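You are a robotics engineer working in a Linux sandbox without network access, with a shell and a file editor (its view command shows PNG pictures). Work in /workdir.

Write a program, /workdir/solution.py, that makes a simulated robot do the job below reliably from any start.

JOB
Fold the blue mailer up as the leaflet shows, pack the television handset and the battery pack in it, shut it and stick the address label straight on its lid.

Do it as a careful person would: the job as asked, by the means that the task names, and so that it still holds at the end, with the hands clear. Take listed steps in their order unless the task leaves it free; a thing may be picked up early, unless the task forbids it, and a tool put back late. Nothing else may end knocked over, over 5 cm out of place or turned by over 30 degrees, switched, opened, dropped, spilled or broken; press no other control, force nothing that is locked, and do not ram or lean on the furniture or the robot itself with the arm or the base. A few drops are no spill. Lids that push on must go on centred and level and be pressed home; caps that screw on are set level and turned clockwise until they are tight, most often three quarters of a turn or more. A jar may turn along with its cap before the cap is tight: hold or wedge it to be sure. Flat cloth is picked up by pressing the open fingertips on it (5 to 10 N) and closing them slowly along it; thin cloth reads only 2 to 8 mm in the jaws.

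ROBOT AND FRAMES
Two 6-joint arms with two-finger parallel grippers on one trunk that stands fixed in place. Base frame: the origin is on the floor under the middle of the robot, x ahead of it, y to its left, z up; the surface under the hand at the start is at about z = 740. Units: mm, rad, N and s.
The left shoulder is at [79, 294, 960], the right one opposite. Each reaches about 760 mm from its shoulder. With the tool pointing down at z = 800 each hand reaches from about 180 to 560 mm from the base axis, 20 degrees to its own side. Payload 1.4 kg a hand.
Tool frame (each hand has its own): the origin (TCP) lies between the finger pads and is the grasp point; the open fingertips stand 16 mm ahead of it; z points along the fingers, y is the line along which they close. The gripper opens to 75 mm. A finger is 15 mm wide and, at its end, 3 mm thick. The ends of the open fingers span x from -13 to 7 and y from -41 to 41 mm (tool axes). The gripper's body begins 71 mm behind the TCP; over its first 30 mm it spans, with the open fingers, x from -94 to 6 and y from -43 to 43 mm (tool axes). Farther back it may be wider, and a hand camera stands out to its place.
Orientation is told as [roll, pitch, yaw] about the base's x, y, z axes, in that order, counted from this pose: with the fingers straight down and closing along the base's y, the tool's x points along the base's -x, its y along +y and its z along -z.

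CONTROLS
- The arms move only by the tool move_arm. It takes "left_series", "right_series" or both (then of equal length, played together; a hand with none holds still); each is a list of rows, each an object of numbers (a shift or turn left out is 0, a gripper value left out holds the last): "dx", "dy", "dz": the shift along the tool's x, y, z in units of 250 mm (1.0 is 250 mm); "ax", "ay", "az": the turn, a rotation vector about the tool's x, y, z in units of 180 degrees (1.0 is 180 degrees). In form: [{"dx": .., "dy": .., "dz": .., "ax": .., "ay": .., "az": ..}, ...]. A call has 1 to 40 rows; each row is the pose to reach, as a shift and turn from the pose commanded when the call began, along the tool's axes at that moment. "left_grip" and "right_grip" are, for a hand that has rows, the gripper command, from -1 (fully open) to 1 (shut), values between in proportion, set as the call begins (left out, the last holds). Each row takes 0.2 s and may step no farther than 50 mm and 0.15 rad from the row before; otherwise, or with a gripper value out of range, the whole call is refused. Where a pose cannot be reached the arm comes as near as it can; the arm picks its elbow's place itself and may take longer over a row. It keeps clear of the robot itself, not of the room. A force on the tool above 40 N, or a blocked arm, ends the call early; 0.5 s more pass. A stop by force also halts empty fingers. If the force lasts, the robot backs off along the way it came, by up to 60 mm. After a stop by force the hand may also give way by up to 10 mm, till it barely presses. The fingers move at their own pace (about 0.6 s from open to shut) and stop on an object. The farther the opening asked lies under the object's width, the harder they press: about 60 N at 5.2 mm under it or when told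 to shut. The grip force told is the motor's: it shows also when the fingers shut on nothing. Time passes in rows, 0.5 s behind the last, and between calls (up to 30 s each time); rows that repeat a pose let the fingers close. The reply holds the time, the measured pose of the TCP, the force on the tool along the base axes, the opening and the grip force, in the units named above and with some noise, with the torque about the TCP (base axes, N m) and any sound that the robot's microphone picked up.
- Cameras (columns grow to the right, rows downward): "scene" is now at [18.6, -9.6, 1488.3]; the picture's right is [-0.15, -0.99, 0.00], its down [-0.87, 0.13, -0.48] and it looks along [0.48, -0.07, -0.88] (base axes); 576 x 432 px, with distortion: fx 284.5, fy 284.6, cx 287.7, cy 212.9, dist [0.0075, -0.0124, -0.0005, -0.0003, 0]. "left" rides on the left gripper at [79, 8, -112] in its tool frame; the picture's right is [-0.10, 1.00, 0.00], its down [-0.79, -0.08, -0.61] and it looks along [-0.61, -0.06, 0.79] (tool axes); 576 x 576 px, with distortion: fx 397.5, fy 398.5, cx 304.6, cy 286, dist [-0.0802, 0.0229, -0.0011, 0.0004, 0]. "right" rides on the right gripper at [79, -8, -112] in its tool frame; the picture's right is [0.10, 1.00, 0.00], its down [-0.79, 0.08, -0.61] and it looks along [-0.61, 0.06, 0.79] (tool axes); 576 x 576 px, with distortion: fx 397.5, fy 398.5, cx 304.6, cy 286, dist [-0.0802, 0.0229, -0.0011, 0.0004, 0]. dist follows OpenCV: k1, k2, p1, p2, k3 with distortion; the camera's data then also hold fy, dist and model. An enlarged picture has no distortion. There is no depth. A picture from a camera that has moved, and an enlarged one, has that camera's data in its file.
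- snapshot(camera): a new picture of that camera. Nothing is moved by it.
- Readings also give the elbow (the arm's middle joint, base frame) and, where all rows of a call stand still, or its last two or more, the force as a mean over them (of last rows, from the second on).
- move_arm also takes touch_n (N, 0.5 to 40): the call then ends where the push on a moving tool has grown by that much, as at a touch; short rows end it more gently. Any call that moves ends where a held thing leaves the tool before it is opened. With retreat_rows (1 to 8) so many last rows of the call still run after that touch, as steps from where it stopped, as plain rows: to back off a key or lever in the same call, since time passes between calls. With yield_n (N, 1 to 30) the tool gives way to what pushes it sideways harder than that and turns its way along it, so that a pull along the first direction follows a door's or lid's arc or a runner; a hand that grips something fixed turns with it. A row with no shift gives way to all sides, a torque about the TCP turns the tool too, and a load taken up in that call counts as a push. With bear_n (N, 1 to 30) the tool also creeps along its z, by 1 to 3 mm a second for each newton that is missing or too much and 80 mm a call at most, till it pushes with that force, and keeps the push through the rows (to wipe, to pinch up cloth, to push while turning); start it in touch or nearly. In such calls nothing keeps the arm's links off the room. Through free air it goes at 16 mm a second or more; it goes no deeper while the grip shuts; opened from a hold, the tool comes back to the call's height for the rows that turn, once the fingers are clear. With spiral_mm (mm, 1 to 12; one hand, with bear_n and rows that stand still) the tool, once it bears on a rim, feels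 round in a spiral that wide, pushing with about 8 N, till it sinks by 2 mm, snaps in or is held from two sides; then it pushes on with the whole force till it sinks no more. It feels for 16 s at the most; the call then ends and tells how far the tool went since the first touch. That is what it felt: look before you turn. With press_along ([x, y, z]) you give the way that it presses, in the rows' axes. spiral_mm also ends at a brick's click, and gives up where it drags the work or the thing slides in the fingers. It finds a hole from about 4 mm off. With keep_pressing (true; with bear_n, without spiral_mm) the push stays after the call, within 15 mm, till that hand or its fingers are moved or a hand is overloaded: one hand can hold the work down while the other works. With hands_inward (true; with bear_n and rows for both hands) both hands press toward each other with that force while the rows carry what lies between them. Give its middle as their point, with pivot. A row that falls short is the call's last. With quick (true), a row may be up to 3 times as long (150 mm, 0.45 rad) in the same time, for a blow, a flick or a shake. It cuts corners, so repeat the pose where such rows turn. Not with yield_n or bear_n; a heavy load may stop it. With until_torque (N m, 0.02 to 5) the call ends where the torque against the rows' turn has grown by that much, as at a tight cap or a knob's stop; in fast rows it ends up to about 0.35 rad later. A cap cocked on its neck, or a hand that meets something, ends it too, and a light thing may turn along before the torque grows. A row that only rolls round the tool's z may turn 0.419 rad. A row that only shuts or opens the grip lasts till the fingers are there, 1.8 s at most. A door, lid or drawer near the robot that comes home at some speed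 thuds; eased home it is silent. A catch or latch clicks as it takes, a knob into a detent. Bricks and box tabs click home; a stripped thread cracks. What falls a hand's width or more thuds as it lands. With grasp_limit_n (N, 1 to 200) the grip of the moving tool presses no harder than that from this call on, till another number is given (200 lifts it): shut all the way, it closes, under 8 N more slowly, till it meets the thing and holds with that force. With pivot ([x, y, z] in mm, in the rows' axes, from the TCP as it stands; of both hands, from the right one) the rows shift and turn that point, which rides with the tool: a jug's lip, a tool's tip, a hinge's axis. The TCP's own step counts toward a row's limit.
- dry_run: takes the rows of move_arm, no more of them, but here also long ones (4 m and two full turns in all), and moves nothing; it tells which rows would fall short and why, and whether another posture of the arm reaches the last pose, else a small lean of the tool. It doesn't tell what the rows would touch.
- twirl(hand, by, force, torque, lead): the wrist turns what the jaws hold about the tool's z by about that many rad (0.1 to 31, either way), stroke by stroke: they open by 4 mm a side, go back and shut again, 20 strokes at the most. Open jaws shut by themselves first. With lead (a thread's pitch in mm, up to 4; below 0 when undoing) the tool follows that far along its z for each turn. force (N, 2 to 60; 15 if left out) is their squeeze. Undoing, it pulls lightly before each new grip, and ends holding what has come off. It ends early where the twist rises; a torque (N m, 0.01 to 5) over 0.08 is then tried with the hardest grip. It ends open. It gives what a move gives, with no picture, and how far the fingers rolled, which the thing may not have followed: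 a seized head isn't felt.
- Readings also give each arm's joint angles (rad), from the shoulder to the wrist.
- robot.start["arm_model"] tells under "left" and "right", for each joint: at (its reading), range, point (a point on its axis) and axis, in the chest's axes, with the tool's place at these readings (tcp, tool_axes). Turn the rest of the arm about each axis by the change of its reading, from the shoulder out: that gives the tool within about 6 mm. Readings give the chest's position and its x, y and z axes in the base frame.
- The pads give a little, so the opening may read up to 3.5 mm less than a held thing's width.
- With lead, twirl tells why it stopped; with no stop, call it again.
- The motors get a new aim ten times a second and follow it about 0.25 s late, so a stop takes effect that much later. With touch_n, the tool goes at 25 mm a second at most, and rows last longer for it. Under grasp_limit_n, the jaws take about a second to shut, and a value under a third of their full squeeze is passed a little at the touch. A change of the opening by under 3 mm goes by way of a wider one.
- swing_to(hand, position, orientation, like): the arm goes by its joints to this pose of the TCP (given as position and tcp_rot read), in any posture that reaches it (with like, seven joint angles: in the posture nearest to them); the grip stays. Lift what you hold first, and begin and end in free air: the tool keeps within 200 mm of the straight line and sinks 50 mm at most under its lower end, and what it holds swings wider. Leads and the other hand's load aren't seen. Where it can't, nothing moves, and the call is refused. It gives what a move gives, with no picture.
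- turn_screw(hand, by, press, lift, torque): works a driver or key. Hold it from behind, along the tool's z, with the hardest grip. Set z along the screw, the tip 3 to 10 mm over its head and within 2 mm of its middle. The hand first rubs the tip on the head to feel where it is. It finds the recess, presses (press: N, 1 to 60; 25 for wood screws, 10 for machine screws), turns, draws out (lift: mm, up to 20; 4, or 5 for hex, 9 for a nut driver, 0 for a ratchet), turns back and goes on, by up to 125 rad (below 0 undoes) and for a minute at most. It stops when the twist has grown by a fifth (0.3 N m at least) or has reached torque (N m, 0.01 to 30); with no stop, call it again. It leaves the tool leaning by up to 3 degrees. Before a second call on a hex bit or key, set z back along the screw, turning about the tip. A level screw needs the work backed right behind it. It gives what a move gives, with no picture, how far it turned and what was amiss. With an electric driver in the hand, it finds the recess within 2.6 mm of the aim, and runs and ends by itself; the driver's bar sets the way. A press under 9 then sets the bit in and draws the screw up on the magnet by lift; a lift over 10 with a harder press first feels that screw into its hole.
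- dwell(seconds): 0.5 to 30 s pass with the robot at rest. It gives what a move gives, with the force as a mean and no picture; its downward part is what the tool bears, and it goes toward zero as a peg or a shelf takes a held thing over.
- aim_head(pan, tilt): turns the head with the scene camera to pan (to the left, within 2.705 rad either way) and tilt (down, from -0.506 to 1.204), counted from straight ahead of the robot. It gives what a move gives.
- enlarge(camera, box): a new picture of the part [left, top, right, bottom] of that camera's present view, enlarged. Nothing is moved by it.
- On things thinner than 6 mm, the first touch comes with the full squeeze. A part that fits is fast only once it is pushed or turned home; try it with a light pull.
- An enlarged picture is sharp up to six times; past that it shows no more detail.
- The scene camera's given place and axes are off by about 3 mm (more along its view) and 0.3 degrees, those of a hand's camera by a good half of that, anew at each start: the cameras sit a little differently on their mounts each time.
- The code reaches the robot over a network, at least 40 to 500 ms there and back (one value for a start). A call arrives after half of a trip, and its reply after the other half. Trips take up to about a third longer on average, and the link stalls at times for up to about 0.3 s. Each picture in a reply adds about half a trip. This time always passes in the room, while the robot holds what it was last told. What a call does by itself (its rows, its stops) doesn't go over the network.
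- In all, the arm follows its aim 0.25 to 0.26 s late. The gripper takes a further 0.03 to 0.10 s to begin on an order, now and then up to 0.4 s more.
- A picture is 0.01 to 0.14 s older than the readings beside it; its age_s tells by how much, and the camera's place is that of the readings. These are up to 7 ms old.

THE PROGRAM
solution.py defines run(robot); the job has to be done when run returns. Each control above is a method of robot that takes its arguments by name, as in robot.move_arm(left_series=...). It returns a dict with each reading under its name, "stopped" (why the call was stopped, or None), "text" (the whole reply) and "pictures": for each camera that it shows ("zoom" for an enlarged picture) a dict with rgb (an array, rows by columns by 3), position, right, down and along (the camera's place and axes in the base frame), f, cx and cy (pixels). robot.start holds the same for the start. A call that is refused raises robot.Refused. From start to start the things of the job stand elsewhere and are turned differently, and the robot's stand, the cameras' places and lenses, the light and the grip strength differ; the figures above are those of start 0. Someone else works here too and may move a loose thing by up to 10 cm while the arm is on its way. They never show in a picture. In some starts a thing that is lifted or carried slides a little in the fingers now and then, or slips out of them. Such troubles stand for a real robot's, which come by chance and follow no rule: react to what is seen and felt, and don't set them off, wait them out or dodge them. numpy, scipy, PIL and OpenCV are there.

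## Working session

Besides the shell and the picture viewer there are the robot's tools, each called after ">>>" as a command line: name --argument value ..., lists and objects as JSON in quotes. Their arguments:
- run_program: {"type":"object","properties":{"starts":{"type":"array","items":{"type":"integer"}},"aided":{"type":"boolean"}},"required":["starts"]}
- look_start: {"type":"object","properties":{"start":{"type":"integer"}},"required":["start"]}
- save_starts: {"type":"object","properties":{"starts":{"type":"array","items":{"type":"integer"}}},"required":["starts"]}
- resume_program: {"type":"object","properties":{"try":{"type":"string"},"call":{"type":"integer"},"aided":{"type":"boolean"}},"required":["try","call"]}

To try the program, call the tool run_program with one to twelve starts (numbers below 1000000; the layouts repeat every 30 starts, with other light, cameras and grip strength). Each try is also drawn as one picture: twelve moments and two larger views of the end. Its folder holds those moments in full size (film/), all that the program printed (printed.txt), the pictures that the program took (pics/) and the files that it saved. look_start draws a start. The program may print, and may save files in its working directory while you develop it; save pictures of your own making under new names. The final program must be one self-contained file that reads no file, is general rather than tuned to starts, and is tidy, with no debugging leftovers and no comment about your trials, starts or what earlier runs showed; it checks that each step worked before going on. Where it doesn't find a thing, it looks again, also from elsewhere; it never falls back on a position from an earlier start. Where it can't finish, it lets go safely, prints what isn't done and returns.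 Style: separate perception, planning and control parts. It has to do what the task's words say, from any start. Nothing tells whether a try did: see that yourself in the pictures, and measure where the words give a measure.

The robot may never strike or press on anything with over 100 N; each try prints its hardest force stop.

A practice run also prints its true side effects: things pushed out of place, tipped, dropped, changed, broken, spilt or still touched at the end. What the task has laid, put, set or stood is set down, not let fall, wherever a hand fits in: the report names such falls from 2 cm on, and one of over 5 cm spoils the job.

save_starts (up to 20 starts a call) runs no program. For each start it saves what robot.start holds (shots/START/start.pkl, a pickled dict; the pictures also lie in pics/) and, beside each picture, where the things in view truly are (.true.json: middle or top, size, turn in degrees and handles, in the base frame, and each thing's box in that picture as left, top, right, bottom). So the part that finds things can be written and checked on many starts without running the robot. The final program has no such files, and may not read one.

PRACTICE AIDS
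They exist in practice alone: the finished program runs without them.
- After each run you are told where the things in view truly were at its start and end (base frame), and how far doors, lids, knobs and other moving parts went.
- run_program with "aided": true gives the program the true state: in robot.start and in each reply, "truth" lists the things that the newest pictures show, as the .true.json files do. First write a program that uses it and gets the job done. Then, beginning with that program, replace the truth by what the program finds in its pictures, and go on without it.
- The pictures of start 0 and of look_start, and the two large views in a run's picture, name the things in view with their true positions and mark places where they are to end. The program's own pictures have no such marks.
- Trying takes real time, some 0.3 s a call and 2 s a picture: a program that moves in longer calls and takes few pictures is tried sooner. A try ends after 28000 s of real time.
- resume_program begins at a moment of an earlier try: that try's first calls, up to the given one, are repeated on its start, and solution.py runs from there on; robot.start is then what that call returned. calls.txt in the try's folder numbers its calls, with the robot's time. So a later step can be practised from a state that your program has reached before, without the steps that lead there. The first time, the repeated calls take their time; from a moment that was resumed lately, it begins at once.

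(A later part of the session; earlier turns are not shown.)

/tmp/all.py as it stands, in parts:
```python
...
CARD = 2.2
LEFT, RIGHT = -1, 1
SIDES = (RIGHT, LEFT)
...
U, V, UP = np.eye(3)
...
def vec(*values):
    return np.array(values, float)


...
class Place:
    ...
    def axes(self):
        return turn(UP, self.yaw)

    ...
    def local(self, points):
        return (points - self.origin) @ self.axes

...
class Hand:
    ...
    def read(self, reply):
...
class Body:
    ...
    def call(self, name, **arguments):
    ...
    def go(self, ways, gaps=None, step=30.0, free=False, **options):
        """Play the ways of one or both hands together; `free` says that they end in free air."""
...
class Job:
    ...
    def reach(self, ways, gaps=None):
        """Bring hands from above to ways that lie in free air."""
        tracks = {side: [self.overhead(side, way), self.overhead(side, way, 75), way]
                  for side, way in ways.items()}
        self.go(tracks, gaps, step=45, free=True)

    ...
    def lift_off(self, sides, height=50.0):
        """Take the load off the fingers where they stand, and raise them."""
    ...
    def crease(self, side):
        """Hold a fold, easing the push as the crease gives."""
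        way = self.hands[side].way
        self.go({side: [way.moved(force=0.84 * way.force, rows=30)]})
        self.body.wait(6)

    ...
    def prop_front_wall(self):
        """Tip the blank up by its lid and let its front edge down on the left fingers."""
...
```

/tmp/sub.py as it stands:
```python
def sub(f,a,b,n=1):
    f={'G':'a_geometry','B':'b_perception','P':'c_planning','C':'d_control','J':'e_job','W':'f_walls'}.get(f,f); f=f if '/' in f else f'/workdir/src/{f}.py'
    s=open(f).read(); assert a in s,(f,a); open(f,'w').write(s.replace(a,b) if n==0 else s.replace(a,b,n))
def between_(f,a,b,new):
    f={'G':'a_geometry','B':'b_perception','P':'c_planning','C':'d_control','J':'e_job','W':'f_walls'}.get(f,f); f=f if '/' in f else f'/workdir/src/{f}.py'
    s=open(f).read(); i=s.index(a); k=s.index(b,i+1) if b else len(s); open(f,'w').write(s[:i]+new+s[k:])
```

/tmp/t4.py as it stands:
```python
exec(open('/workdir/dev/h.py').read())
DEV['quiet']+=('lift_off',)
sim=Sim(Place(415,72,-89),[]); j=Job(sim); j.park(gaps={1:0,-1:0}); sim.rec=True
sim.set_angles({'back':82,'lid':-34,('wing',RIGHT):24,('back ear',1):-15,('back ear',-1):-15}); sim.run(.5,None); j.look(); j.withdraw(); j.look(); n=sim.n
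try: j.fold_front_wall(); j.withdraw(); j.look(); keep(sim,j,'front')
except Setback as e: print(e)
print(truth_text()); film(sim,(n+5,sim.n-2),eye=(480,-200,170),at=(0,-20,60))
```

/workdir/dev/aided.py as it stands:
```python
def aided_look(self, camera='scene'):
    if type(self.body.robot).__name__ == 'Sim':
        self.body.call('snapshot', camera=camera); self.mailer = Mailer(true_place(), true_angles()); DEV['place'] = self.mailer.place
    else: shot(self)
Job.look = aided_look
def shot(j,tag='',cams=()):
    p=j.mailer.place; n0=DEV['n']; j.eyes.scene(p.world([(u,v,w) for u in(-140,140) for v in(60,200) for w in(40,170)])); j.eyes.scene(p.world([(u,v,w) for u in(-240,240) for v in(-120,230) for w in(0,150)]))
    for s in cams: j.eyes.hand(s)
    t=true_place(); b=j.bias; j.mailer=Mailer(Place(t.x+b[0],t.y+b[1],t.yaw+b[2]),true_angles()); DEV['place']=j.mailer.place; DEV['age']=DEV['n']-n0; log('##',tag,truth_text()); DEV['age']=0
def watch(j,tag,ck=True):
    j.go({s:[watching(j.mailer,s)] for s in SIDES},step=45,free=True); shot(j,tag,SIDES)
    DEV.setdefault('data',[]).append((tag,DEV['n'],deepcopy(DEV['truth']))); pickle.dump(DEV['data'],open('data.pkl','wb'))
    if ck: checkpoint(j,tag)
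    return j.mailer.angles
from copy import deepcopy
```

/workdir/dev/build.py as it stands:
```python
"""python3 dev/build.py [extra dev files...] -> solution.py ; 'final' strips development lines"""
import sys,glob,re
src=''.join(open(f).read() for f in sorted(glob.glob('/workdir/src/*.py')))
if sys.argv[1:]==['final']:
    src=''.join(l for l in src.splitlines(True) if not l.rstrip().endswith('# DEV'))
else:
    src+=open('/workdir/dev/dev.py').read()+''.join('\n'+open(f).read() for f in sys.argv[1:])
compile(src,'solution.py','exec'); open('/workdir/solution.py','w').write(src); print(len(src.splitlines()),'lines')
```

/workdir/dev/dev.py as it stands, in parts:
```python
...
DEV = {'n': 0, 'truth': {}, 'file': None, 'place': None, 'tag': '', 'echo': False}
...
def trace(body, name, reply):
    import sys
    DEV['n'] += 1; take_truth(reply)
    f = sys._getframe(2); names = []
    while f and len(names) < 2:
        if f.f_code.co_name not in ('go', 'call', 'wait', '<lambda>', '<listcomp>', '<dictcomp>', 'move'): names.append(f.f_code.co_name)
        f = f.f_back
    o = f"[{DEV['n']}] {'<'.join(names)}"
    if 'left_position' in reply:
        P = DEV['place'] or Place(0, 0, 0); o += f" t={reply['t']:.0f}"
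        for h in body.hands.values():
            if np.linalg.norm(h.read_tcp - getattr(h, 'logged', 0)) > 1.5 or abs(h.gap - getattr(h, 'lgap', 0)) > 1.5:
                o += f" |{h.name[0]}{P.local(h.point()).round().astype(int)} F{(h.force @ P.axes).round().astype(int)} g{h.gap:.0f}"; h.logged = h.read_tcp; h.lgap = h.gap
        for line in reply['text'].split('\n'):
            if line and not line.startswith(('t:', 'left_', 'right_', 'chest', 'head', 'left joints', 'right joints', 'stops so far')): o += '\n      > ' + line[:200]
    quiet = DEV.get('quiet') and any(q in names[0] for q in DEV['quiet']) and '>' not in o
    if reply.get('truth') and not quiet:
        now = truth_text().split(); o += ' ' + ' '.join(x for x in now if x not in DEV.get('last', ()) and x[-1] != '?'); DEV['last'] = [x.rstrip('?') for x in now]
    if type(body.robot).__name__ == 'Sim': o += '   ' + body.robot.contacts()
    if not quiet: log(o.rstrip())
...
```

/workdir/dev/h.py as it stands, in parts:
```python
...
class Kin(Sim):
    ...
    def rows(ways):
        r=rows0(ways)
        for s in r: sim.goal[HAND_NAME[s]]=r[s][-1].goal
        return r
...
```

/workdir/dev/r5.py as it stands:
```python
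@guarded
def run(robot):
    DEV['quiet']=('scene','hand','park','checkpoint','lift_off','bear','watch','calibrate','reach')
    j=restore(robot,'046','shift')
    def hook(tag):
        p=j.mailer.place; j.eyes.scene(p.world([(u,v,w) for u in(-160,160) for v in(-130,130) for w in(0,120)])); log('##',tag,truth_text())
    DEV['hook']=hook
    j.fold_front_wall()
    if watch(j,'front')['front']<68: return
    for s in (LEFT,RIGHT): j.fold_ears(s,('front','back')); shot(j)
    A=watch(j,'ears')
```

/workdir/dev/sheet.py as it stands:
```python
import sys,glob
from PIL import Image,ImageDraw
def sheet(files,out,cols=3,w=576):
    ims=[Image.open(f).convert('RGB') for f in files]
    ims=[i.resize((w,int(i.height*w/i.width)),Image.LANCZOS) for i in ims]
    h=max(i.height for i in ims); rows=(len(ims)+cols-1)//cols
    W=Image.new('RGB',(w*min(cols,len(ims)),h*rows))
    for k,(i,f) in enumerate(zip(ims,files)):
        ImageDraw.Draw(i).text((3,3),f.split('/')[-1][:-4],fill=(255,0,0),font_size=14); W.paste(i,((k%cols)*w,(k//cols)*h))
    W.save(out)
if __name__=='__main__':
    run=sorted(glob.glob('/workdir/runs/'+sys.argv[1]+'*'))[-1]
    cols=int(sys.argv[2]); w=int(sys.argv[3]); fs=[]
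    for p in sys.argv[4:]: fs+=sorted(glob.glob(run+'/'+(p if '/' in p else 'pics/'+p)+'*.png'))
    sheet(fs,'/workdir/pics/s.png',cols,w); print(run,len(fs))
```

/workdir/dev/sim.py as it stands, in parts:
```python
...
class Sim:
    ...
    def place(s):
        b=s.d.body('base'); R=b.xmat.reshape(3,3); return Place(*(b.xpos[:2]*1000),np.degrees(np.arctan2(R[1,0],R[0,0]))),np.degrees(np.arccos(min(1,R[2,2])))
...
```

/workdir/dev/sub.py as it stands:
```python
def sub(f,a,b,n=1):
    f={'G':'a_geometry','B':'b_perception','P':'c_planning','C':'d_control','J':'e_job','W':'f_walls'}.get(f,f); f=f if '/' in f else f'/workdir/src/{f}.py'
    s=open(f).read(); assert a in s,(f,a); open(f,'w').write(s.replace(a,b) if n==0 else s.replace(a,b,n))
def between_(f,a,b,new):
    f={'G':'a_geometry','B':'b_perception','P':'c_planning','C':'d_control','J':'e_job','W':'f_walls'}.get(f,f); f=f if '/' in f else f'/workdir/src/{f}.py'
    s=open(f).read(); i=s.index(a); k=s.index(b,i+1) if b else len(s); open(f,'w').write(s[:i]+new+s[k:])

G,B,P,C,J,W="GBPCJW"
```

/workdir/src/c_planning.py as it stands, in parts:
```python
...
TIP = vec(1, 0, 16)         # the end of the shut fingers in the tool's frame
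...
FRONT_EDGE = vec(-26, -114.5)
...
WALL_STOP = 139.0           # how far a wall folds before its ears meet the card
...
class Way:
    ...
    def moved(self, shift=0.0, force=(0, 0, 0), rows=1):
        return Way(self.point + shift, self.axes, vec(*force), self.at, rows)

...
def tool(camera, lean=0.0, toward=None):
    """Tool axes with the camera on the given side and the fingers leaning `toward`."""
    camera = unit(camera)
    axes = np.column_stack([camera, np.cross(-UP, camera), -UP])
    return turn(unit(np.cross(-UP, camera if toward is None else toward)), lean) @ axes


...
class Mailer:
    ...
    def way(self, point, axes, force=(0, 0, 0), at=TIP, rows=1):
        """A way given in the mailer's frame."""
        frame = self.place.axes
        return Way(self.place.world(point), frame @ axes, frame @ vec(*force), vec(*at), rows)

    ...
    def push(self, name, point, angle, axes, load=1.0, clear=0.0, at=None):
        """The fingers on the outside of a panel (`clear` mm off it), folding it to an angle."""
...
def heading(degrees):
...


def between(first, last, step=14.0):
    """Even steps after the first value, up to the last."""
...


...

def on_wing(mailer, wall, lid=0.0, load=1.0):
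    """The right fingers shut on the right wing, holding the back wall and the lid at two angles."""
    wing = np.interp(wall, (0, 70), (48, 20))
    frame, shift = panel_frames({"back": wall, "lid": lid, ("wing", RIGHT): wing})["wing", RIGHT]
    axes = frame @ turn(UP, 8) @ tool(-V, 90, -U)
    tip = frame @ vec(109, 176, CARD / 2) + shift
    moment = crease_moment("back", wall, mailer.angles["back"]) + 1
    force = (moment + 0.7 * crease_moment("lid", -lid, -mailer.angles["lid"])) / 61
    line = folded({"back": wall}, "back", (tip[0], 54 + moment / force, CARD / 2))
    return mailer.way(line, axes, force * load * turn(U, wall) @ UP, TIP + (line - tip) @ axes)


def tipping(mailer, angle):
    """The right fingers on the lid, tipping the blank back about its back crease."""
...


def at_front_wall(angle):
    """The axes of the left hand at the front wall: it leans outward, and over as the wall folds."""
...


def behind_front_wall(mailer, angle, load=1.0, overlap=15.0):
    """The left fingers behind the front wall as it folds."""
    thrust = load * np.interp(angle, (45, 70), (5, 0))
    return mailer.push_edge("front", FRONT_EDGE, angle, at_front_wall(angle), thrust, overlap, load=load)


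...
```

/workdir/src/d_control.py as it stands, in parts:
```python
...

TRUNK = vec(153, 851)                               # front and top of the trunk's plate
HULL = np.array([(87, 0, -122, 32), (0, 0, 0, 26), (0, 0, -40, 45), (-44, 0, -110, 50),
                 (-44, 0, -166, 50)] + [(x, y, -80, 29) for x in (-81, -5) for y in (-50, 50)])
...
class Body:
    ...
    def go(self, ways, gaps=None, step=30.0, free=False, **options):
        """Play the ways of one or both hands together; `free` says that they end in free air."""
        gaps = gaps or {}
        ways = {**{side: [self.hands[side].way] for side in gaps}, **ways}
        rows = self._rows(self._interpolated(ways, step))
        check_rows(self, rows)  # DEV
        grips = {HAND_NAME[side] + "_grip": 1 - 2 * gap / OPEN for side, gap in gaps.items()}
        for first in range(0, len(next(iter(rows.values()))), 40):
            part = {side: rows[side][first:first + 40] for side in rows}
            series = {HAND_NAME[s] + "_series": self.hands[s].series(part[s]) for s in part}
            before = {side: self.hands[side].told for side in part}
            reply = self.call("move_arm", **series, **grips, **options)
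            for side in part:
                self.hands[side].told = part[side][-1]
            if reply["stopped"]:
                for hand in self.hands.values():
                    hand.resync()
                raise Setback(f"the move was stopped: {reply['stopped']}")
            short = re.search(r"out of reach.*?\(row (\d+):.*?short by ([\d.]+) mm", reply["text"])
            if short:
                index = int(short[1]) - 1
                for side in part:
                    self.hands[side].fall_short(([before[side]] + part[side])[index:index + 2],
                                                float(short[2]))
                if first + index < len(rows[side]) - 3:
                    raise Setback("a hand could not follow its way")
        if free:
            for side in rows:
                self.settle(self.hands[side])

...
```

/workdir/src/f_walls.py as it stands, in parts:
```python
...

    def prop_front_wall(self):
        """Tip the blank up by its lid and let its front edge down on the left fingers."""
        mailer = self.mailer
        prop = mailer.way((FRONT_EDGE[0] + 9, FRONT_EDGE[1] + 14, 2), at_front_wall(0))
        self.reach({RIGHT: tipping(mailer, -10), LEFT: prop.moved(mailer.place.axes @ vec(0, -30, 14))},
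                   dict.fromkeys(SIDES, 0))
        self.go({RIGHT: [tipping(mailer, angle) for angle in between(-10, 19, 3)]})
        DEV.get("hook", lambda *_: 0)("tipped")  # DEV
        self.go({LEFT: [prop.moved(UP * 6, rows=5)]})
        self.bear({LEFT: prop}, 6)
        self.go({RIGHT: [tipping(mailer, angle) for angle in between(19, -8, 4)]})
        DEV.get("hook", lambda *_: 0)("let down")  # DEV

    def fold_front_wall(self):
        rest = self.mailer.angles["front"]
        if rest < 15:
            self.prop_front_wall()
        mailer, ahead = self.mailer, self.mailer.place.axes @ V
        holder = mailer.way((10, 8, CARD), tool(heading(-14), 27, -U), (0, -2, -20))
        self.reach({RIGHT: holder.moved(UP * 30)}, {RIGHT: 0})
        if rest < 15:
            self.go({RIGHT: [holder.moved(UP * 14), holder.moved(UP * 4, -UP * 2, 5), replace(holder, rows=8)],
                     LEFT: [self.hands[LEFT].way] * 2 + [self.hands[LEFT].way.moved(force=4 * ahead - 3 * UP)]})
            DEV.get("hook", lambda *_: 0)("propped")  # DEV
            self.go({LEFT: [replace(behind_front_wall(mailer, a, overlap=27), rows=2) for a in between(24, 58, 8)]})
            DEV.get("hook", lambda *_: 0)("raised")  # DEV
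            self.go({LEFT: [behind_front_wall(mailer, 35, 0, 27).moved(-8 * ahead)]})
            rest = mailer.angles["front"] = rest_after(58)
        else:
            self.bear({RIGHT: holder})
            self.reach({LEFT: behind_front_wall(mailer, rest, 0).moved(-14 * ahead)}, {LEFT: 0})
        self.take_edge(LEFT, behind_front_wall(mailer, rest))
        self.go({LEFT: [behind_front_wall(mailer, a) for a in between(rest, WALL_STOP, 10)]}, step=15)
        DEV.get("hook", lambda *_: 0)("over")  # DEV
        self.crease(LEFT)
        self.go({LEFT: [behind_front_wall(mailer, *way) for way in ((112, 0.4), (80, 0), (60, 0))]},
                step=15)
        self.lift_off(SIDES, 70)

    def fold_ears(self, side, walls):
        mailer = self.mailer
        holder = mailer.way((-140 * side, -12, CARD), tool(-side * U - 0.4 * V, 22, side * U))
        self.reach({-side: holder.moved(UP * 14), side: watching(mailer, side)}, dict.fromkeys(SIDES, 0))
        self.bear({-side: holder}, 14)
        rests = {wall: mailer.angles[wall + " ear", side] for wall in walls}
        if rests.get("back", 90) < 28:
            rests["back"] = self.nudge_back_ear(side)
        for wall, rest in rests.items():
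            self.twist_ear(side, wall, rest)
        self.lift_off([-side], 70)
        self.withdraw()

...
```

>>> resume_program --try "046_start19" --call 124 --aided true

```text
start 19: the program ran to its end; ended at 310 s after 27 calls; force stops 0; side effects: none; picture: runs/057_start19/film.png
truly, at the start (base frame, mm): blue mailer middle [344.0, -33.0, 741.0], turned -100.0 degrees; television handset middle [586.0, 404.0, 749.0], turned -23.0 degrees; blue mailer inside top [348.0, -34.0, 743.0], turned -100.0 degrees; battery pack middle [577.0, 236.0, 748.0], turned 178.0 degrees; address label middle [426.0, -299.0, 815.0], turned -80.0 degrees; blue mailer right outer wall middle [321.0, -160.0, 741.0], turned to -0.0 degrees (shut 90.0, open 0.0); blue mailer right front ear middle [241.0, -135.0, 741.0], turned to -0.0 degrees (shut 90.0, open 0.0); blue mailer right wall top middle [315.0, -193.0, 741.0], turned to 0.0 degrees (shut 90.0, open 0.0); blue mailer front wall middle [261.0, -18.0, 741.0], turned to -0.0 degrees (shut 90.0, open 0.0); blue mailer right back ear middle [405.0, -165.0, 741.0], turned to 0.0 degrees (shut 90.0, open 0.0); blue mailer right inner wall middle [310.0, -226.0, 741.0], turned to 0.0 degrees (shut 90.0, open 0.0); blue mailer back wall middle [427.0, -48.0, 741.0], turned to -0.0 degrees (shut 90.0, open 0.0); blue mailer left front ear middle [283.0, 98.0, 741.0], turned to -0.0 degrees (shut 90.0, open 0.0); blue mailer left inner wall middle [379.0, 160.0, 741.0], turned to 0.0 degrees (shut 90.0, open 0.0); blue mailer left wall top middle [373.0, 127.0, 741.0], turned to 0.0 degrees (shut 90.0, open 0.0); blue mailer left outer wall middle [367.0, 94.0, 741.0], turned to -0.0 degrees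 (shut 90.0, open 0.0)
truly, at the end (base frame, mm): blue mailer middle [433.0, 71.0, 741.0], turned -90.0 degrees; television handset middle [586.0, 404.0, 749.0], turned -23.0 degrees; blue mailer inside top [437.0, 71.0, 743.0], turned -90.0 degrees; battery pack middle [577.0, 236.0, 748.0], turned 178.0 degrees; address label middle [426.0, -299.0, 815.0], turned -80.0 degrees; blue mailer left inner wall middle [433.0, 267.0, 742.0], turned to 0.0 degrees (shut 90.0, open 0.0); blue mailer right inner wall middle [434.0, -125.0, 742.0], turned to -0.0 degrees (shut 90.0, open 0.0); blue mailer left wall top middle [433.0, 234.0, 742.0], turned to 0.6 degrees (shut 90.0, open 0.0); blue mailer right wall top middle [434.0, -92.0, 742.0], turned to 0.6 degrees (shut 90.0, open 0.0); label feeder middle [465.0, -292.0, 777.0], turned -80.0 degrees; blue mailer left front ear middle [350.0, 190.0, 746.0], turned to 0.2 degrees (shut 90.0, open 0.0); blue mailer left outer wall middle [433.0, 200.0, 742.0], turned to 0.0 degrees (shut 90.0, open 0.0); blue mailer right outer wall middle [433.0, -58.0, 742.0], turned to 0.0 degrees (shut 90.0, open 0.0); blue mailer right front ear middle [351.0, -48.0, 746.0], turned to 0.1 degrees (shut 90.0, open 0.0); blue mailer right back ear middle [501.0, -47.0, 768.0], turned to -14.2 degrees (shut 90.0, open 0.0); blue mailer left back ear middle [501.0, 189.0, 768.0], turned to -14.2 degrees (shut 90.0, open 0.0)
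truly, parts that move: blue mailer right outer wall turns from 90 (shut) to 0 (open) degrees: -0 at the start, -0 to -0 on the way, 0 at the end; blue mailer right front ear turns from 90 (shut) to 0 (open) degrees: -0 at the start, -0 to 0.2 on the way, 0.1 at the end; blue mailer right wall top turns from 90 (shut) to 0 (open) degrees: 0 at the start, 0 to 0.6 on the way, 0.6 at the end; blue mailer front wall turns from 90 (shut) to 0 (open) degrees: -0 at the start, -0 to 23.6 on the way, 8 at the end; blue mailer right back ear turns from 90 (shut) to 0 (open) degrees: 0 at the start, -14.3 to 0 on the way, -14.2 at the end; blue mailer right inner wall turns from 90 (shut) to 0 (open) degrees: 0 at the start, 0 to 0 on the way, -0 at the end; blue mailer back wall turns from 90 (shut) to 0 (open) degrees: -0 at the start, -0 to 80.8 on the way, 73.9 at the end; blue mailer left front ear turns from 90 (shut) to 0 (open) degrees: -0 at the start, -0 to 0.2 on the way, 0.2 at the end
ck front 151
```

```bash
cd /workdir && cut -c1-170 runs/057*/log.txt; ls runs/057*/pics; python3 dev/sheet.py 057 3 520 'pics/*zoom*'
```

```text
restored right [0.4 0.2 0.1]
restored left [-0.2  0.5 -0.7]
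[126] prop_front_wall<fold_front_wall t=255 |r[ 35 124  87] F[ 7 -7 -1] g0 box(419,72,-89,t7) B=74 L=-35 Rbe=-14 Rw=25
## tipped box(419,72,-89,t7) B=74 L=-35 Rbe=-14 Rw=25 Lbe=-14?
[128] prop_front_wall<fold_front_wall t=258 |l[-15 -99   9] F[-1 -2  2] g0 box(433,71,-90,t6)
[130] prop_front_wall<fold_front_wall t=263 |r[ 35  77 105] F[-6  7  0] g0 box(433,71,-90,t2) L=-36
## let down box(433,71,-90,t2) B=74 L=-36 Rbe=-14 Rw=25 Lbe=-14?
[133] fold_front_wall<run t=270 |r[15  0 -1] F[ 2 -1 22] g0 |l[-17 -99   2] F[-3 -5  6] g0 box(433,71,-90,t0) F=6
## propped box(433,71,-90,t0) F=6 B=74 L=-36 Rbe=-14 Rw=25 Lbe=-14
[135] fold_front_wall<run t=274 |l[-17 -92  22] F[-1 -8 -4] g0 F=24
## raised box(433,71,-90,t0) F=24 B=74 L=-36 Rbe=-14 Rw=25 Lbe=-14
[137] fold_front_wall<run t=276 |l[ -14 -109   10] F[0 3 1] g0 F=8
[138] take_edge<fold_front_wall t=277 |l[ -17 -123   13] F[ 2  1 -1] g0
[139] take_edge<fold_front_wall t=279 |l[-13 -93  19] F[-1 -2  1] g0
   NEAR {'arms': (3, 10, '5[-20,-16,-60]>5[-114,85,-103]')}
[140] fold_front_wall<run t=283 |l[-33 -23  21] F[-2 -3  3] g0
## over box(433,71,-90,t0) F=8 B=74 L=-36 Rbe=-14 Rw=25? Lbe=-14
   NEAR {'arms': (8, 30, '5[-20,-16,-60]>5[-114,85,-103]')}
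[142] crease<fold_front_wall t=290
[143] crease<fold_front_wall t=297
[144] fold_front_wall<run t=300 |l[-12 -81  43] F[-2  1 -2] g0
## front box(433,71,-90,t0) F=8? B=74? L=-36? Rbe=-14 Rw=25? Lbe=-14
=== checkpoint front at call 151
real time 166
160_zoom.json
160_zoom.png
165_zoom.json
165_zoom.png
168_zoom.json
168_zoom.png
170_zoom.json
170_zoom.png
176_zoom.json
176_zoom.png
183_zoom.json
183_zoom.png
184_zoom.json
184_zoom.png
185_right.json
185_right.png
186_left.json
186_left.png
/workdir/runs/057_start19 7
```

View /workdir/pics/s.png

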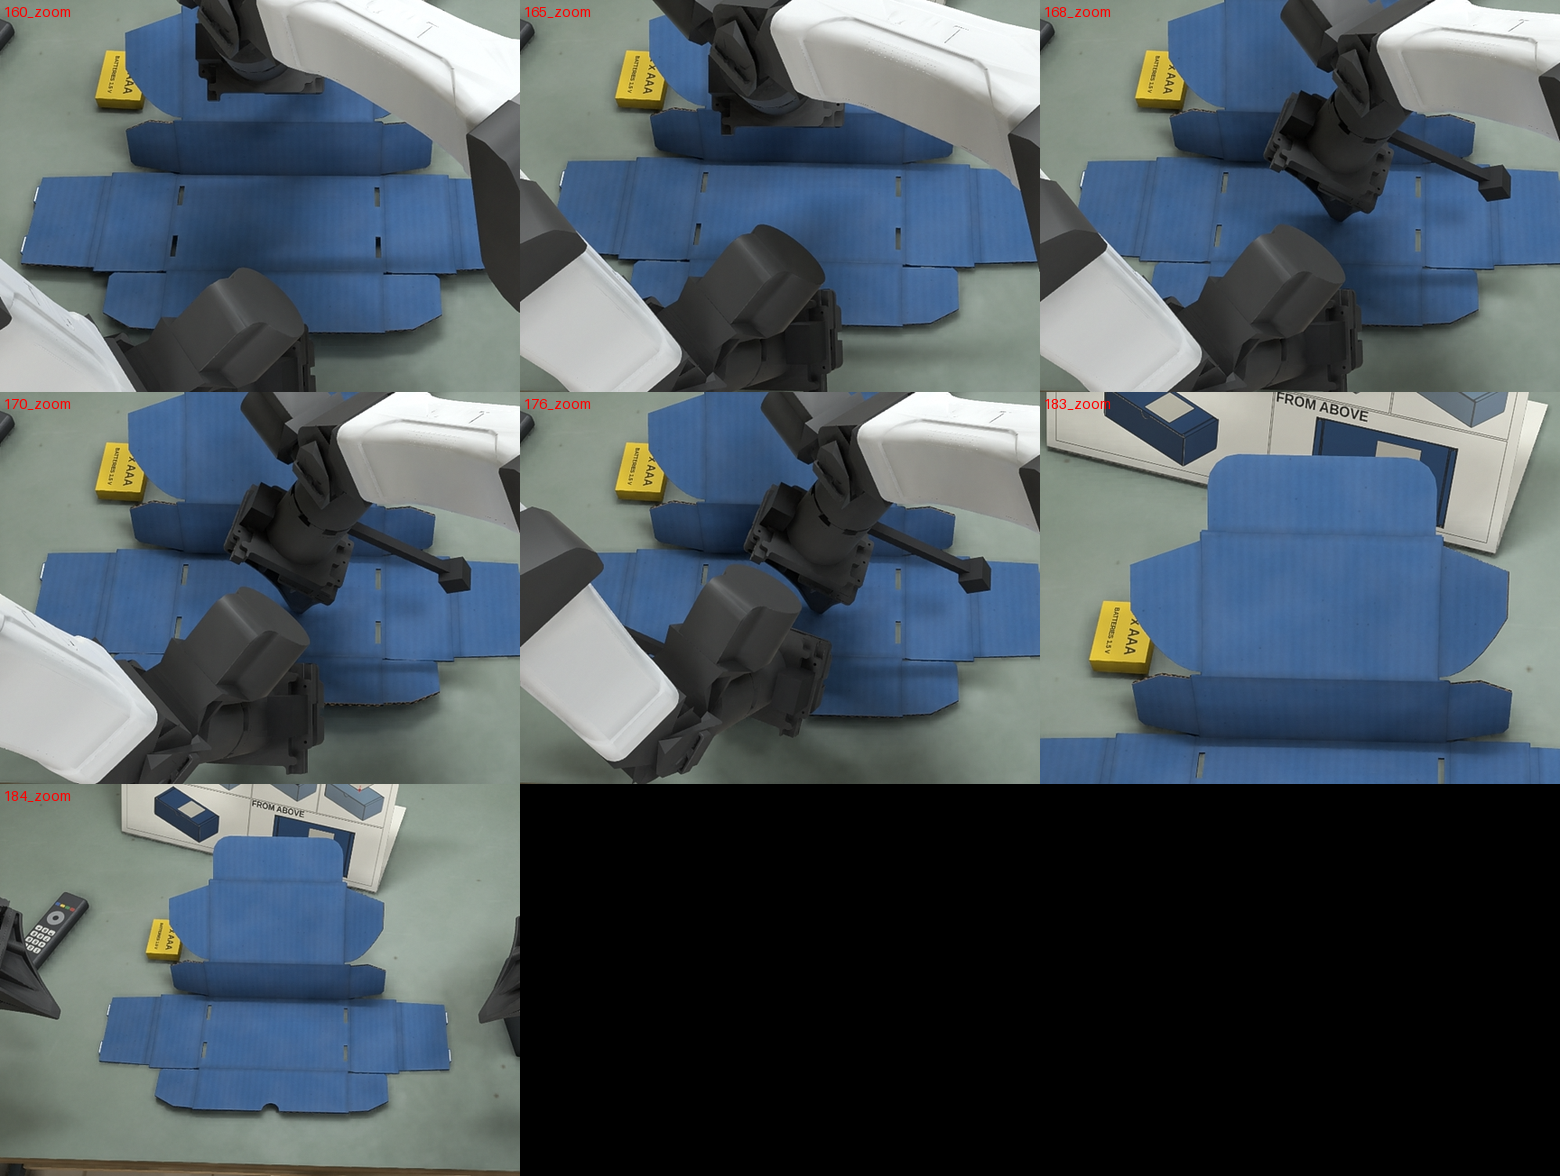

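```bash
cd /workdir && cat > /tmp/ed.py <<'EOF'
exec(open('/workdir/dev/sub.py').read())
between_(W,'    def prop_front_wall','    def fold_ears','''    def prop_front_wall(self):
        """Tip the blank up by its lid and let its front edge down on the left fingers."""
        mailer = self.mailer
        prop = mailer.way((FRONT_EDGE[0] + 9, FRONT_EDGE[1] + 10, 2), at_front_wall(0))
        self.reach({RIGHT: tipping(mailer, -10), LEFT: prop.moved(mailer.place.axes @ vec(0, -26, 12))},
                   dict.fromkeys(SIDES, 0))
        self.go({RIGHT: [tipping(mailer, angle) for angle in between(-10, 25, 4)]})
        DEV.get("hook", lambda *_: 0)("tipped")  # DEV
        self.go({LEFT: [prop.moved(UP * 5, rows=5), prop.moved(force=-3 * UP, rows=4)]})
        self.go({RIGHT: [tipping(mailer, angle) for angle in between(25, -8, 5)]})
        DEV.get("hook", lambda *_: 0)("let down")  # DEV
        mailer.place = replace(mailer.place, x=mailer.place.x + 4)

    def fold_front_wall(self):
        mailer, ahead = self.mailer, self.mailer.place.axes @ V
        first = max(mailer.angles["front"], 16)
        flat = mailer.angles["front"] < 12
        if flat:
            self.prop_front_wall()
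        else:
            self.reach({LEFT: behind_front_wall(mailer, first, 0).moved(-14 * ahead)}, {LEFT: 0})
        holder = mailer.way((10, 8, CARD), tool(heading(-14), 27, -U), (0, -2, -20))
        self.reach({RIGHT: holder.moved(UP * 30)}, {RIGHT: 0})
        left = self.hands[LEFT].way
        self.go({RIGHT: [holder.moved(UP * 14), holder.moved(UP * 4, -UP * 2, 5), replace(holder, rows=8)],
                 LEFT: [left, left, left.moved(force=flat * (4 * ahead - 3 * UP))]})
        DEV.get("hook", lambda *_: 0)("propped")  # DEV
        angles = between(first, WALL_STOP, 6)
        self.go({LEFT: [replace(behind_front_wall(mailer, first), rows=6)]
                 + [behind_front_wall(mailer, angle) for angle in angles]}, step=15)
        DEV.get("hook", lambda *_: 0)("over")  # DEV
        self.crease(LEFT)
        self.go({LEFT: [behind_front_wall(mailer, *way) for way in ((112, 0.4), (80, 0), (60, 0))]},
                step=15)
        self.lift_off(SIDES, 70)

''')
EOF
python3 /tmp/ed.py; python3 /tmp/t4.py 2>&1 | cut -c1-200 | tail -n 12; python3 dev/build.py dev/aided.py dev/r5.py
```

```text
[6] prop_front_wall<fold_front_wall t=13 |r[ 37 138  71] F[ 24 -24  -4] g-0 box(422,72,-89,t24) B=79 L=-36 Rbe=-13 Lbe=-13   R.f+0>lid:1
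[7] prop_front_wall<fold_front_wall t=16 |l[ -17 -106    4] F[-3 -5 14] g-0 Rbe=-12   L.f-0>table:12
[8] prop_front_wall<fold_front_wall t=18 |r[ 35  85 105] F[-11  10   2] g-0 box(418,72,-89,t9) B=81 L=-35 Rbe=-14 Lbe=-14   L.f-0>table:9 R.f+0>lid:1
[10] fold_front_wall<<module> t=24 |r[11 13  5] F[-2  5 22] g-0 box(419,72,-89,t0) F=19 B=80 Rbe=-15 Lbe=-15   L.f+0>front:17 L.f+1>front:17 L.f-0>table:24 R.f+0>base0:10 R.f-0>base0:46
   NEAR {'arms': (2, 24, '5[-20,-16,-60]>5[-114,85,-103]')}
[11] fold_front_wall<<module> t=31 |r[ 9 20  5] F[-1  4 21] g-0 |l[-24 -16  35] F[ -4 -12  14] g-0 box(429,75,-95,t0) F=127   L.f+0>front:13 L.f+1>front:4 L.f-0>table:11 R.f+0>base0:2 R.f-0>base0:26
[12] crease<fold_front_wall t=38 |l[-24 -19  31] F[ -3 -10  12] g-0 box(430,75,-95,t0)   L.f+0>front:13 R.f+0>base0:2 R.f-0>base0:22
[13] crease<fold_front_wall t=44 |l[-23 -21  29] F[-3 -9 12] g-0 box(431,75,-95,t0) F=126   L.f+0>front:12 R.f-0>base0:22
[14] fold_front_wall<<module> t=46 |r[ 8 18  5] F[-1  4 21] g-0 |l[-14 -79  42] F[-2  0 -6] g-0 F=75   L.f+0>front:12 R.f+0>base0:1 R.f-0>base0:23
[16] withdraw<<module> t=52 |r[232 -33 135] F[ 2  8 -1] g-0 |l[-232  -35  131] F[ 4 -8  0] g-0
[17] aided_look<<module>
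box(431,75,-95,t0) F=75 B=80 L=-35 Rbe=-15 Rw=24 Lbe=-15
1573 lines
```

>>> resume_program --try "046_start19" --call 124 --aided true

```text
start 19: the program ran to its end; ended at 303 s after 21 calls; force stops 0; side effects: none; picture: runs/058_start19/film.png
truly, at the start (base frame, mm): blue mailer middle [344.0, -33.0, 741.0], turned -100.0 degrees; television handset middle [586.0, 404.0, 749.0], turned -23.0 degrees; blue mailer inside top [348.0, -34.0, 743.0], turned -100.0 degrees; battery pack middle [577.0, 236.0, 748.0], turned 178.0 degrees; address label middle [426.0, -299.0, 815.0], turned -80.0 degrees; blue mailer right outer wall middle [321.0, -160.0, 741.0], turned to -0.0 degrees (shut 90.0, open 0.0); blue mailer right front ear middle [241.0, -135.0, 741.0], turned to -0.0 degrees (shut 90.0, open 0.0); blue mailer right wall top middle [315.0, -193.0, 741.0], turned to 0.0 degrees (shut 90.0, open 0.0); blue mailer front wall middle [261.0, -18.0, 741.0], turned to -0.0 degrees (shut 90.0, open 0.0); blue mailer right back ear middle [405.0, -165.0, 741.0], turned to 0.0 degrees (shut 90.0, open 0.0); blue mailer right inner wall middle [310.0, -226.0, 741.0], turned to 0.0 degrees (shut 90.0, open 0.0); blue mailer back wall middle [427.0, -48.0, 741.0], turned to -0.0 degrees (shut 90.0, open 0.0); blue mailer left front ear middle [283.0, 98.0, 741.0], turned to -0.0 degrees (shut 90.0, open 0.0); blue mailer left inner wall middle [379.0, 160.0, 741.0], turned to 0.0 degrees (shut 90.0, open 0.0); blue mailer left wall top middle [373.0, 127.0, 741.0], turned to 0.0 degrees (shut 90.0, open 0.0); blue mailer left outer wall middle [367.0, 94.0, 741.0], turned to -0.0 degrees (shut 90.0, open 0.0)
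truly, at the end (base frame, mm): blue mailer middle [420.0, 72.0, 741.0], turned -90.0 degrees; television handset middle [586.0, 404.0, 749.0], turned -23.0 degrees; blue mailer inside top [424.0, 72.0, 743.0], turned -90.0 degrees; battery pack middle [577.0, 236.0, 748.0], turned 178.0 degrees; address label middle [426.0, -299.0, 815.0], turned -80.0 degrees; blue mailer right inner wall middle [421.0, -124.0, 743.0], turned to -0.0 degrees (shut 90.0, open 0.0); blue mailer left inner wall middle [420.0, 268.0, 742.0], turned to 0.0 degrees (shut 90.0, open 0.0); blue mailer right wall top middle [421.0, -91.0, 742.0], turned to 0.6 degrees (shut 90.0, open 0.0); blue mailer left wall top middle [420.0, 235.0, 742.0], turned to 0.6 degrees (shut 90.0, open 0.0); blue mailer left front ear middle [346.0, 190.0, 763.0], turned to 0.2 degrees (shut 90.0, open 0.0); label feeder middle [465.0, -292.0, 777.0], turned -80.0 degrees; blue mailer right front ear middle [346.0, -47.0, 762.0], turned to 0.1 degrees (shut 90.0, open 0.0); blue mailer left outer wall middle [420.0, 201.0, 742.0], turned to 0.3 degrees (shut 90.0, open 0.0); blue mailer right outer wall middle [421.0, -57.0, 742.0], turned to 0.8 degrees (shut 90.0, open 0.0); blue mailer left back ear middle [487.0, 190.0, 768.0], turned to -11.4 degrees (shut 90.0, open 0.0); blue mailer right back ear middle [487.0, -46.0, 768.0], turned to -11.3 degrees (shut 90.0, open 0.0)
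truly, parts that move: blue mailer right outer wall turns from 90 (shut) to 0 (open) degrees: -0 at the start, -0 to 0.8 on the way, 0.8 at the end; blue mailer right front ear turns from 90 (shut) to 0 (open) degrees: -0 at the start, -0 to 0.2 on the way, 0.1 at the end; blue mailer right wall top turns from 90 (shut) to 0 (open) degrees: 0 at the start, 0 to 0.6 on the way, 0.6 at the end; blue mailer front wall turns from 90 (shut) to 0 (open) degrees: -0 at the start, -0 to 46 on the way, 46 at the end; blue mailer right back ear turns from 90 (shut) to 0 (open) degrees: 0 at the start, -14.3 to 0 on the way, -11.3 at the end; blue mailer right inner wall turns from 90 (shut) to 0 (open) degrees: 0 at the start, 0 to 0 on the way, -0 at the end; blue mailer back wall turns from 90 (shut) to 0 (open) degrees: -0 at the start, -0 to 80.8 on the way, 73.5 at the end; blue mailer left front ear turns from 90 (shut) to 0 (open) degrees: -0 at the start, -0 to 0.2 on the way, 0.2 at the end
ck front 145
```

```bash
cd /workdir && cut -c1-170 runs/058*/log.txt; python3 dev/sheet.py 058 4 400 'pics/*zoom*'
```

```text
restored right [0.4 0.2 0.1]
restored left [-0.2  0.5 -0.7]
[126] prop_front_wall<fold_front_wall t=255 |r[ 35 133  78] F[ 5 -5  0] g0 box(422,72,-89,t13) B=74 L=-36 Rbe=-12 Rw=25
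## tipped box(422,72,-89,t13) B=74 L=-36 Rbe=-12 Rw=25 Lbe=-14?
[128] prop_front_wall<fold_front_wall t=258 |l[ -17 -106    2] F[-1 -3 10] g0 box(422,72,-89,t12)
[129] prop_front_wall<fold_front_wall t=261 |r[ 36  78 102] F[-5  4  0] g0 box(420,72,-89,t10) L=-38 Rbe=-11
## let down box(420,72,-89,t10) B=74 L=-38 Rbe=-11 Rw=25 Lbe=-14?
[132] fold_front_wall<run t=268 |r[15  5 -3] F[ 0  2 22] g0 |l[ -18 -104    3] F[-3 -8  7] g0 box(420,72,-90,t0) F=20 Lbe=-11
## propped box(420,72,-90,t0) F=20 B=74 L=-38 Rbe=-11 Rw=25 Lbe=-11
   NEAR {'arms': (4, 25, '5[-20,-16,-60]>5[-114,85,-103]')}
[134] fold_front_wall<run t=276 |l[-34 -20  20] F[-2 -2  1] g0 F=46
## over box(420,72,-90,t0) F=46 B=74 L=-38 Rbe=-11 Rw=25? Lbe=-11
   NEAR {'arms': (7, 30, '5[-20,-16,-60]>5[-114,85,-103]')}
[136] crease<fold_front_wall t=283
[137] crease<fold_front_wall t=290 |l[-32 -19  20] F[-1 -1  0] g0
[138] fold_front_wall<run t=292 |l[-13 -78  43] F[ 0 -1 -2] g0
## front box(420,72,-90,t0) F=46? B=74? L=-38? Rbe=-11 Rw=25? Lbe=-11
=== checkpoint front at call 145
real time 112
/workdir/runs/058_start19 6
```

```bash
cd /workdir && cat > /tmp/ed.py <<'EOF'
exec(open('/workdir/dev/sub.py').read())
sub(C,'''        for first in range(0, len(next(iter(rows.values()))), 40):
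            part = {side: rows[side][first:first + 40] for side in rows}
''','''        most = MOST_ROWS
        most = DEV.pop("chunk", most)  # DEV
        for first in range(0, len(next(iter(rows.values()))), most):
            part = {side: rows[side][first:first + most] for side in rows}
''',1)
sub(C,'''
TRUNK = vec''','''MOST_ROWS = 40

TRUNK = vec''',1)
sub(W,'''        angles = between(first, WALL_STOP, 6)
        self.go({LEFT: [replace(behind_front_wall(mailer, first), rows=6)]
                 + [behind_front_wall(mailer, angle) for angle in angles]}, step=15)
''','''        ways = [behind_front_wall(mailer, angle) for angle in (first, *between(first, WALL_STOP, 6))]
        ways[0].rows = 6
        DEV["chunk"] = 4  # DEV
        self.go({LEFT: ways, RIGHT: [resisting(holder, way) for way in ways]}, step=15)
''',1)
sub(P,'''def on_wing(''','''def resisting(holder, way):
    """A holding hand that takes up its share of the other hand's push."""
    return holder.moved(force=holder.force - 0.55 * way.force * (1, 1, 0))


def on_wing(''',1)
sub(W,'tool(heading(-14), 27, -U), (0, -2, -20))','tool(heading(-14), 27, -U), -20 * UP)',1)
sub(P,'''def behind_front_wall(mailer, angle, load=1.0, overlap=15.0):
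    """The left fingers behind the front wall as it folds."""
    thrust = load * np.interp(angle, (45, 70), (5, 0))
''','''def behind_front_wall(mailer, angle, load=1.0):
    """The left fingers behind the front wall as it folds."""
    thrust, overlap = load * np.interp(angle, (45, 70), (5, 0)), np.interp(angle, (40, 80), (15, 20))
''',1)
sub('/workdir/dev/dev.py',"""g{h.gap:.0f}"; h.logged""","""g{h.gap:.0f}"+(f" plan{P.local(h.way.point+h.way.axes@(TIP-h.way.at)).round().astype(int)}{(h.way.force@P.axes).round().astype(int)}" if DEV.get('plan') else ''); h.logged""",1)
sub(C,'''            reply = self.call("move_arm", **series, **grips, **options)
            for side in part:
                self.hands[side].told = part[side][-1]
''','''            for side in part:
                self.hands[side].told = part[side][-1]
            reply = self.call("move_arm", **series, **grips, **options)
''',1)
EOF
python3 /tmp/ed.py; sed -i "s/^sim=Sim/DEV['plan']=1; sim=Sim/" /tmp/t4.py; python3 /tmp/t4.py 2>&1 | cut -c1-200 | tail -n 18; sed -i "s/    DEV\['hook'\]=hook/    DEV['plan']=1/" dev/r5.py; python3 dev/build.py dev/aided.py dev/r5.py
```

```text
[7] prop_front_wall<fold_front_wall t=16 |l[ -17 -106    4] F[-3 -5 14] g-0 plan[ -17 -105    2][ 0  0 -3] Rbe=-12   L.f-0>table:12
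[8] prop_front_wall<fold_front_wall t=18 |r[ 35  85 105] F[-11  10   2] g-0 plan[ 35  84 103][0 0 0] box(418,72,-89,t9) B=81 L=-35 Rbe=-14 Lbe=-14   L.f-0>table:9 R.f+0>lid:1
[10] fold_front_wall<<module> t=24 |r[11 14  5] F[-2  3 22] g-0 plan[10 12  2][  0   0 -20] box(419,72,-89,t0) F=19 B=80 Rbe=-15 Lbe=-15   L.f+0>front:4 L.f+1>front:4 L.f-0>table:13 R.f+0>base0:5 R.f-
   NEAR {'arms': (4, 24, '5[-20,-16,-60]>5[-114,85,-103]')}
[11] fold_front_wall<<module> t=26 box(420,72,-89,t0) F=18   L.f+0>front:3 L.f+1>front:3 L.f-0>table:11 R.f-0>base0:23
[12] fold_front_wall<<module> t=27 |l[-17 -99  18] F[-1 -8 -8] g-0 plan[ -16 -103   15][0 7 2] F=33   L.f+0>front:4 L.f+1>front:4 R.f-0>base0:24
[13] fold_front_wall<<module> t=29 |l[-17 -85  34] F[ 0 -6 -9] g-0 plan[-16 -87  33][0 6 2] F=52   L.f+0>front:4 L.f+1>front:3 R.f-0>base0:24
[14] fold_front_wall<<module> t=30 |l[-18 -62  45] F[ 2 -9  3] g-0 plan[-20 -66  41][0 9 3] F=78   L.f+0>front:10 L.f+1>front:6 R.f-0>base0:23
[15] fold_front_wall<<module> t=32 |r[10 12  5] F[-1  8 21] g-0 plan[10 12  2][  0  -6 -20] |l[-19 -47  44] F[  2 -10   6] g-0 plan[-20 -50  41][ 0 11 -2] box(420,72,-90,t0) F=99   L.f+0>front:11 R.f-
[16] fold_front_wall<<module> t=33 |l[-19 -31  38] F[ -3 -14  11] g-0 plan[-20 -35  35][ 0 10 -6] box(421,72,-90,t0) F=121   L.f+0>front:12 R.f-0>base0:24
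[17] fold_front_wall<<module> t=35 |l[-19 -22  31] F[ -3 -13  15] g-0 plan[-20 -25  27][  0   8 -10] box(421,73,-90,t0) F=136   L.f+0>front:12 L.f-0>front:8 R.f-0>base0:25
[18] crease<fold_front_wall t=42 |r[10  9  5] F[-1  7 22] g-0 plan[10 12  2][  0  -5 -20]    L.f+0>front:6 L.f-0>front:9 R.f+2>front:6 R.f-0>base0:24
[19] crease<fold_front_wall t=48 box(422,73,-90,t0)   L.f+0>front:6 L.f-0>front:8 R.f+2>front:6 R.f-0>base0:22
   NEAR {'arms': (6, 0, '5[-20,-16,-60]>5[-114,85,-103]')}
[20] fold_front_wall<<module> t=50 |l[-13 -78  40] F[-2  0 -6] g-0 plan[-15 -79  38][0 0 0] F=81   L.f+0>front:7 L.f-0>front:7 R.f+2>front:6 R.f-0>base0:25
[22] withdraw<<module> t=57 |r[232 -33 135] F[ 2  8 -1] g-0 plan[230 -36 130][0 0 0] |l[-232  -35  131] F[ 4 -8  0] g-0 plan[-230  -36  130][0 0 0]
[23] aided_look<<module>
box(422,73,-90,t0) F=81 B=80 L=-35 Rbe=-15 Rw=24 Lbe=-15
1582 lines
```

>>> resume_program --try "046_start19" --call 124 --aided true

```text
start 19: the program ran to its end; ended at 306 s after 23 calls; force stops 0; side effects: none; picture: runs/059_start19/film.png
truly, at the start (base frame, mm): blue mailer middle [344.0, -33.0, 741.0], turned -100.0 degrees; television handset middle [586.0, 404.0, 749.0], turned -23.0 degrees; blue mailer inside top [348.0, -34.0, 743.0], turned -100.0 degrees; battery pack middle [577.0, 236.0, 748.0], turned 178.0 degrees; address label middle [426.0, -299.0, 815.0], turned -80.0 degrees; blue mailer right outer wall middle [321.0, -160.0, 741.0], turned to -0.0 degrees (shut 90.0, open 0.0); blue mailer right front ear middle [241.0, -135.0, 741.0], turned to -0.0 degrees (shut 90.0, open 0.0); blue mailer right wall top middle [315.0, -193.0, 741.0], turned to 0.0 degrees (shut 90.0, open 0.0); blue mailer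 front wall middle [261.0, -18.0, 741.0], turned to -0.0 degrees (shut 90.0, open 0.0); blue mailer right back ear middle [405.0, -165.0, 741.0], turned to 0.0 degrees (shut 90.0, open 0.0); blue mailer right inner wall middle [310.0, -226.0, 741.0], turned to 0.0 degrees (shut 90.0, open 0.0); blue mailer back wall middle [427.0, -48.0, 741.0], turned to -0.0 degrees (shut 90.0, open 0.0); blue mailer left front ear middle [283.0, 98.0, 741.0], turned to -0.0 degrees (shut 90.0, open 0.0); blue mailer left inner wall middle [379.0, 160.0, 741.0], turned to 0.0 degrees (shut 90.0, open 0.0); blue mailer left wall top middle [373.0, 127.0, 741.0], turned to 0.0 degrees (shut 90.0, open 0.0); blue mailer left outer wall middle [367.0, 94.0, 741.0], turned to -0.0 degrees (shut 90.0, open 0.0)
truly, at the end (base frame, mm): blue mailer middle [421.0, 72.0, 741.0], turned -89.0 degrees; television handset middle [586.0, 404.0, 749.0], turned -23.0 degrees; blue mailer inside top [425.0, 72.0, 743.0], turned -89.0 degrees; battery pack middle [577.0, 236.0, 748.0], turned 178.0 degrees; address label middle [426.0, -299.0, 815.0], turned -80.0 degrees; blue mailer right inner wall middle [423.0, -124.0, 743.0], turned to -0.0 degrees (shut 90.0, open 0.0); blue mailer left inner wall middle [419.0, 268.0, 742.0], turned to 0.0 degrees (shut 90.0, open 0.0); blue mailer left wall top middle [419.0, 235.0, 742.0], turned to 0.6 degrees (shut 90.0, open 0.0); blue mailer right wall top middle [422.0, -91.0, 742.0], turned to 0.6 degrees (shut 90.0, open 0.0); label feeder middle [465.0, -292.0, 777.0], turned -80.0 degrees; blue mailer left front ear middle [346.0, 190.0, 763.0], turned to 0.2 degrees (shut 90.0, open 0.0); blue mailer right front ear middle [349.0, -48.0,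 763.0], turned to 0.1 degrees (shut 90.0, open 0.0); blue mailer left outer wall middle [420.0, 201.0, 742.0], turned to 0.3 degrees (shut 90.0, open 0.0); blue mailer right outer wall middle [422.0, -57.0, 742.0], turned to 0.8 degrees (shut 90.0, open 0.0); blue mailer left back ear middle [487.0, 191.0, 768.0], turned to -11.6 degrees (shut 90.0, open 0.0); blue mailer right back ear middle [489.0, -46.0, 768.0], turned to -11.6 degrees (shut 90.0, open 0.0)
truly, parts that move: blue mailer right outer wall turns from 90 (shut) to 0 (open) degrees: -0 at the start, -0 to 0.9 on the way, 0.8 at the end; blue mailer right front ear turns from 90 (shut) to 0 (open) degrees: -0 at the start, -0 to 0.2 on the way, 0.1 at the end; blue mailer right wall top turns from 90 (shut) to 0 (open) degrees: 0 at the start, 0 to 0.6 on the way, 0.6 at the end; blue mailer front wall turns from 90 (shut) to 0 (open) degrees: -0 at the start, -0 to 102.6 on the way, 48.4 at the end; blue mailer right back ear turns from 90 (shut) to 0 (open) degrees: 0 at the start, -14.3 to 0 on the way, -11.6 at the end; blue mailer right inner wall turns from 90 (shut) to 0 (open) degrees: 0 at the start, 0 to 0 on the way, -0 at the end; blue mailer back wall turns from 90 (shut) to 0 (open) degrees: -0 at the start, -0 to 80.8 on the way, 73.6 at the end; blue mailer left front ear turns from 90 (shut) to 0 (open) degrees: -0 at the start, -0 to 0.2 on the way, 0.2 at the end
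ck front 147
```

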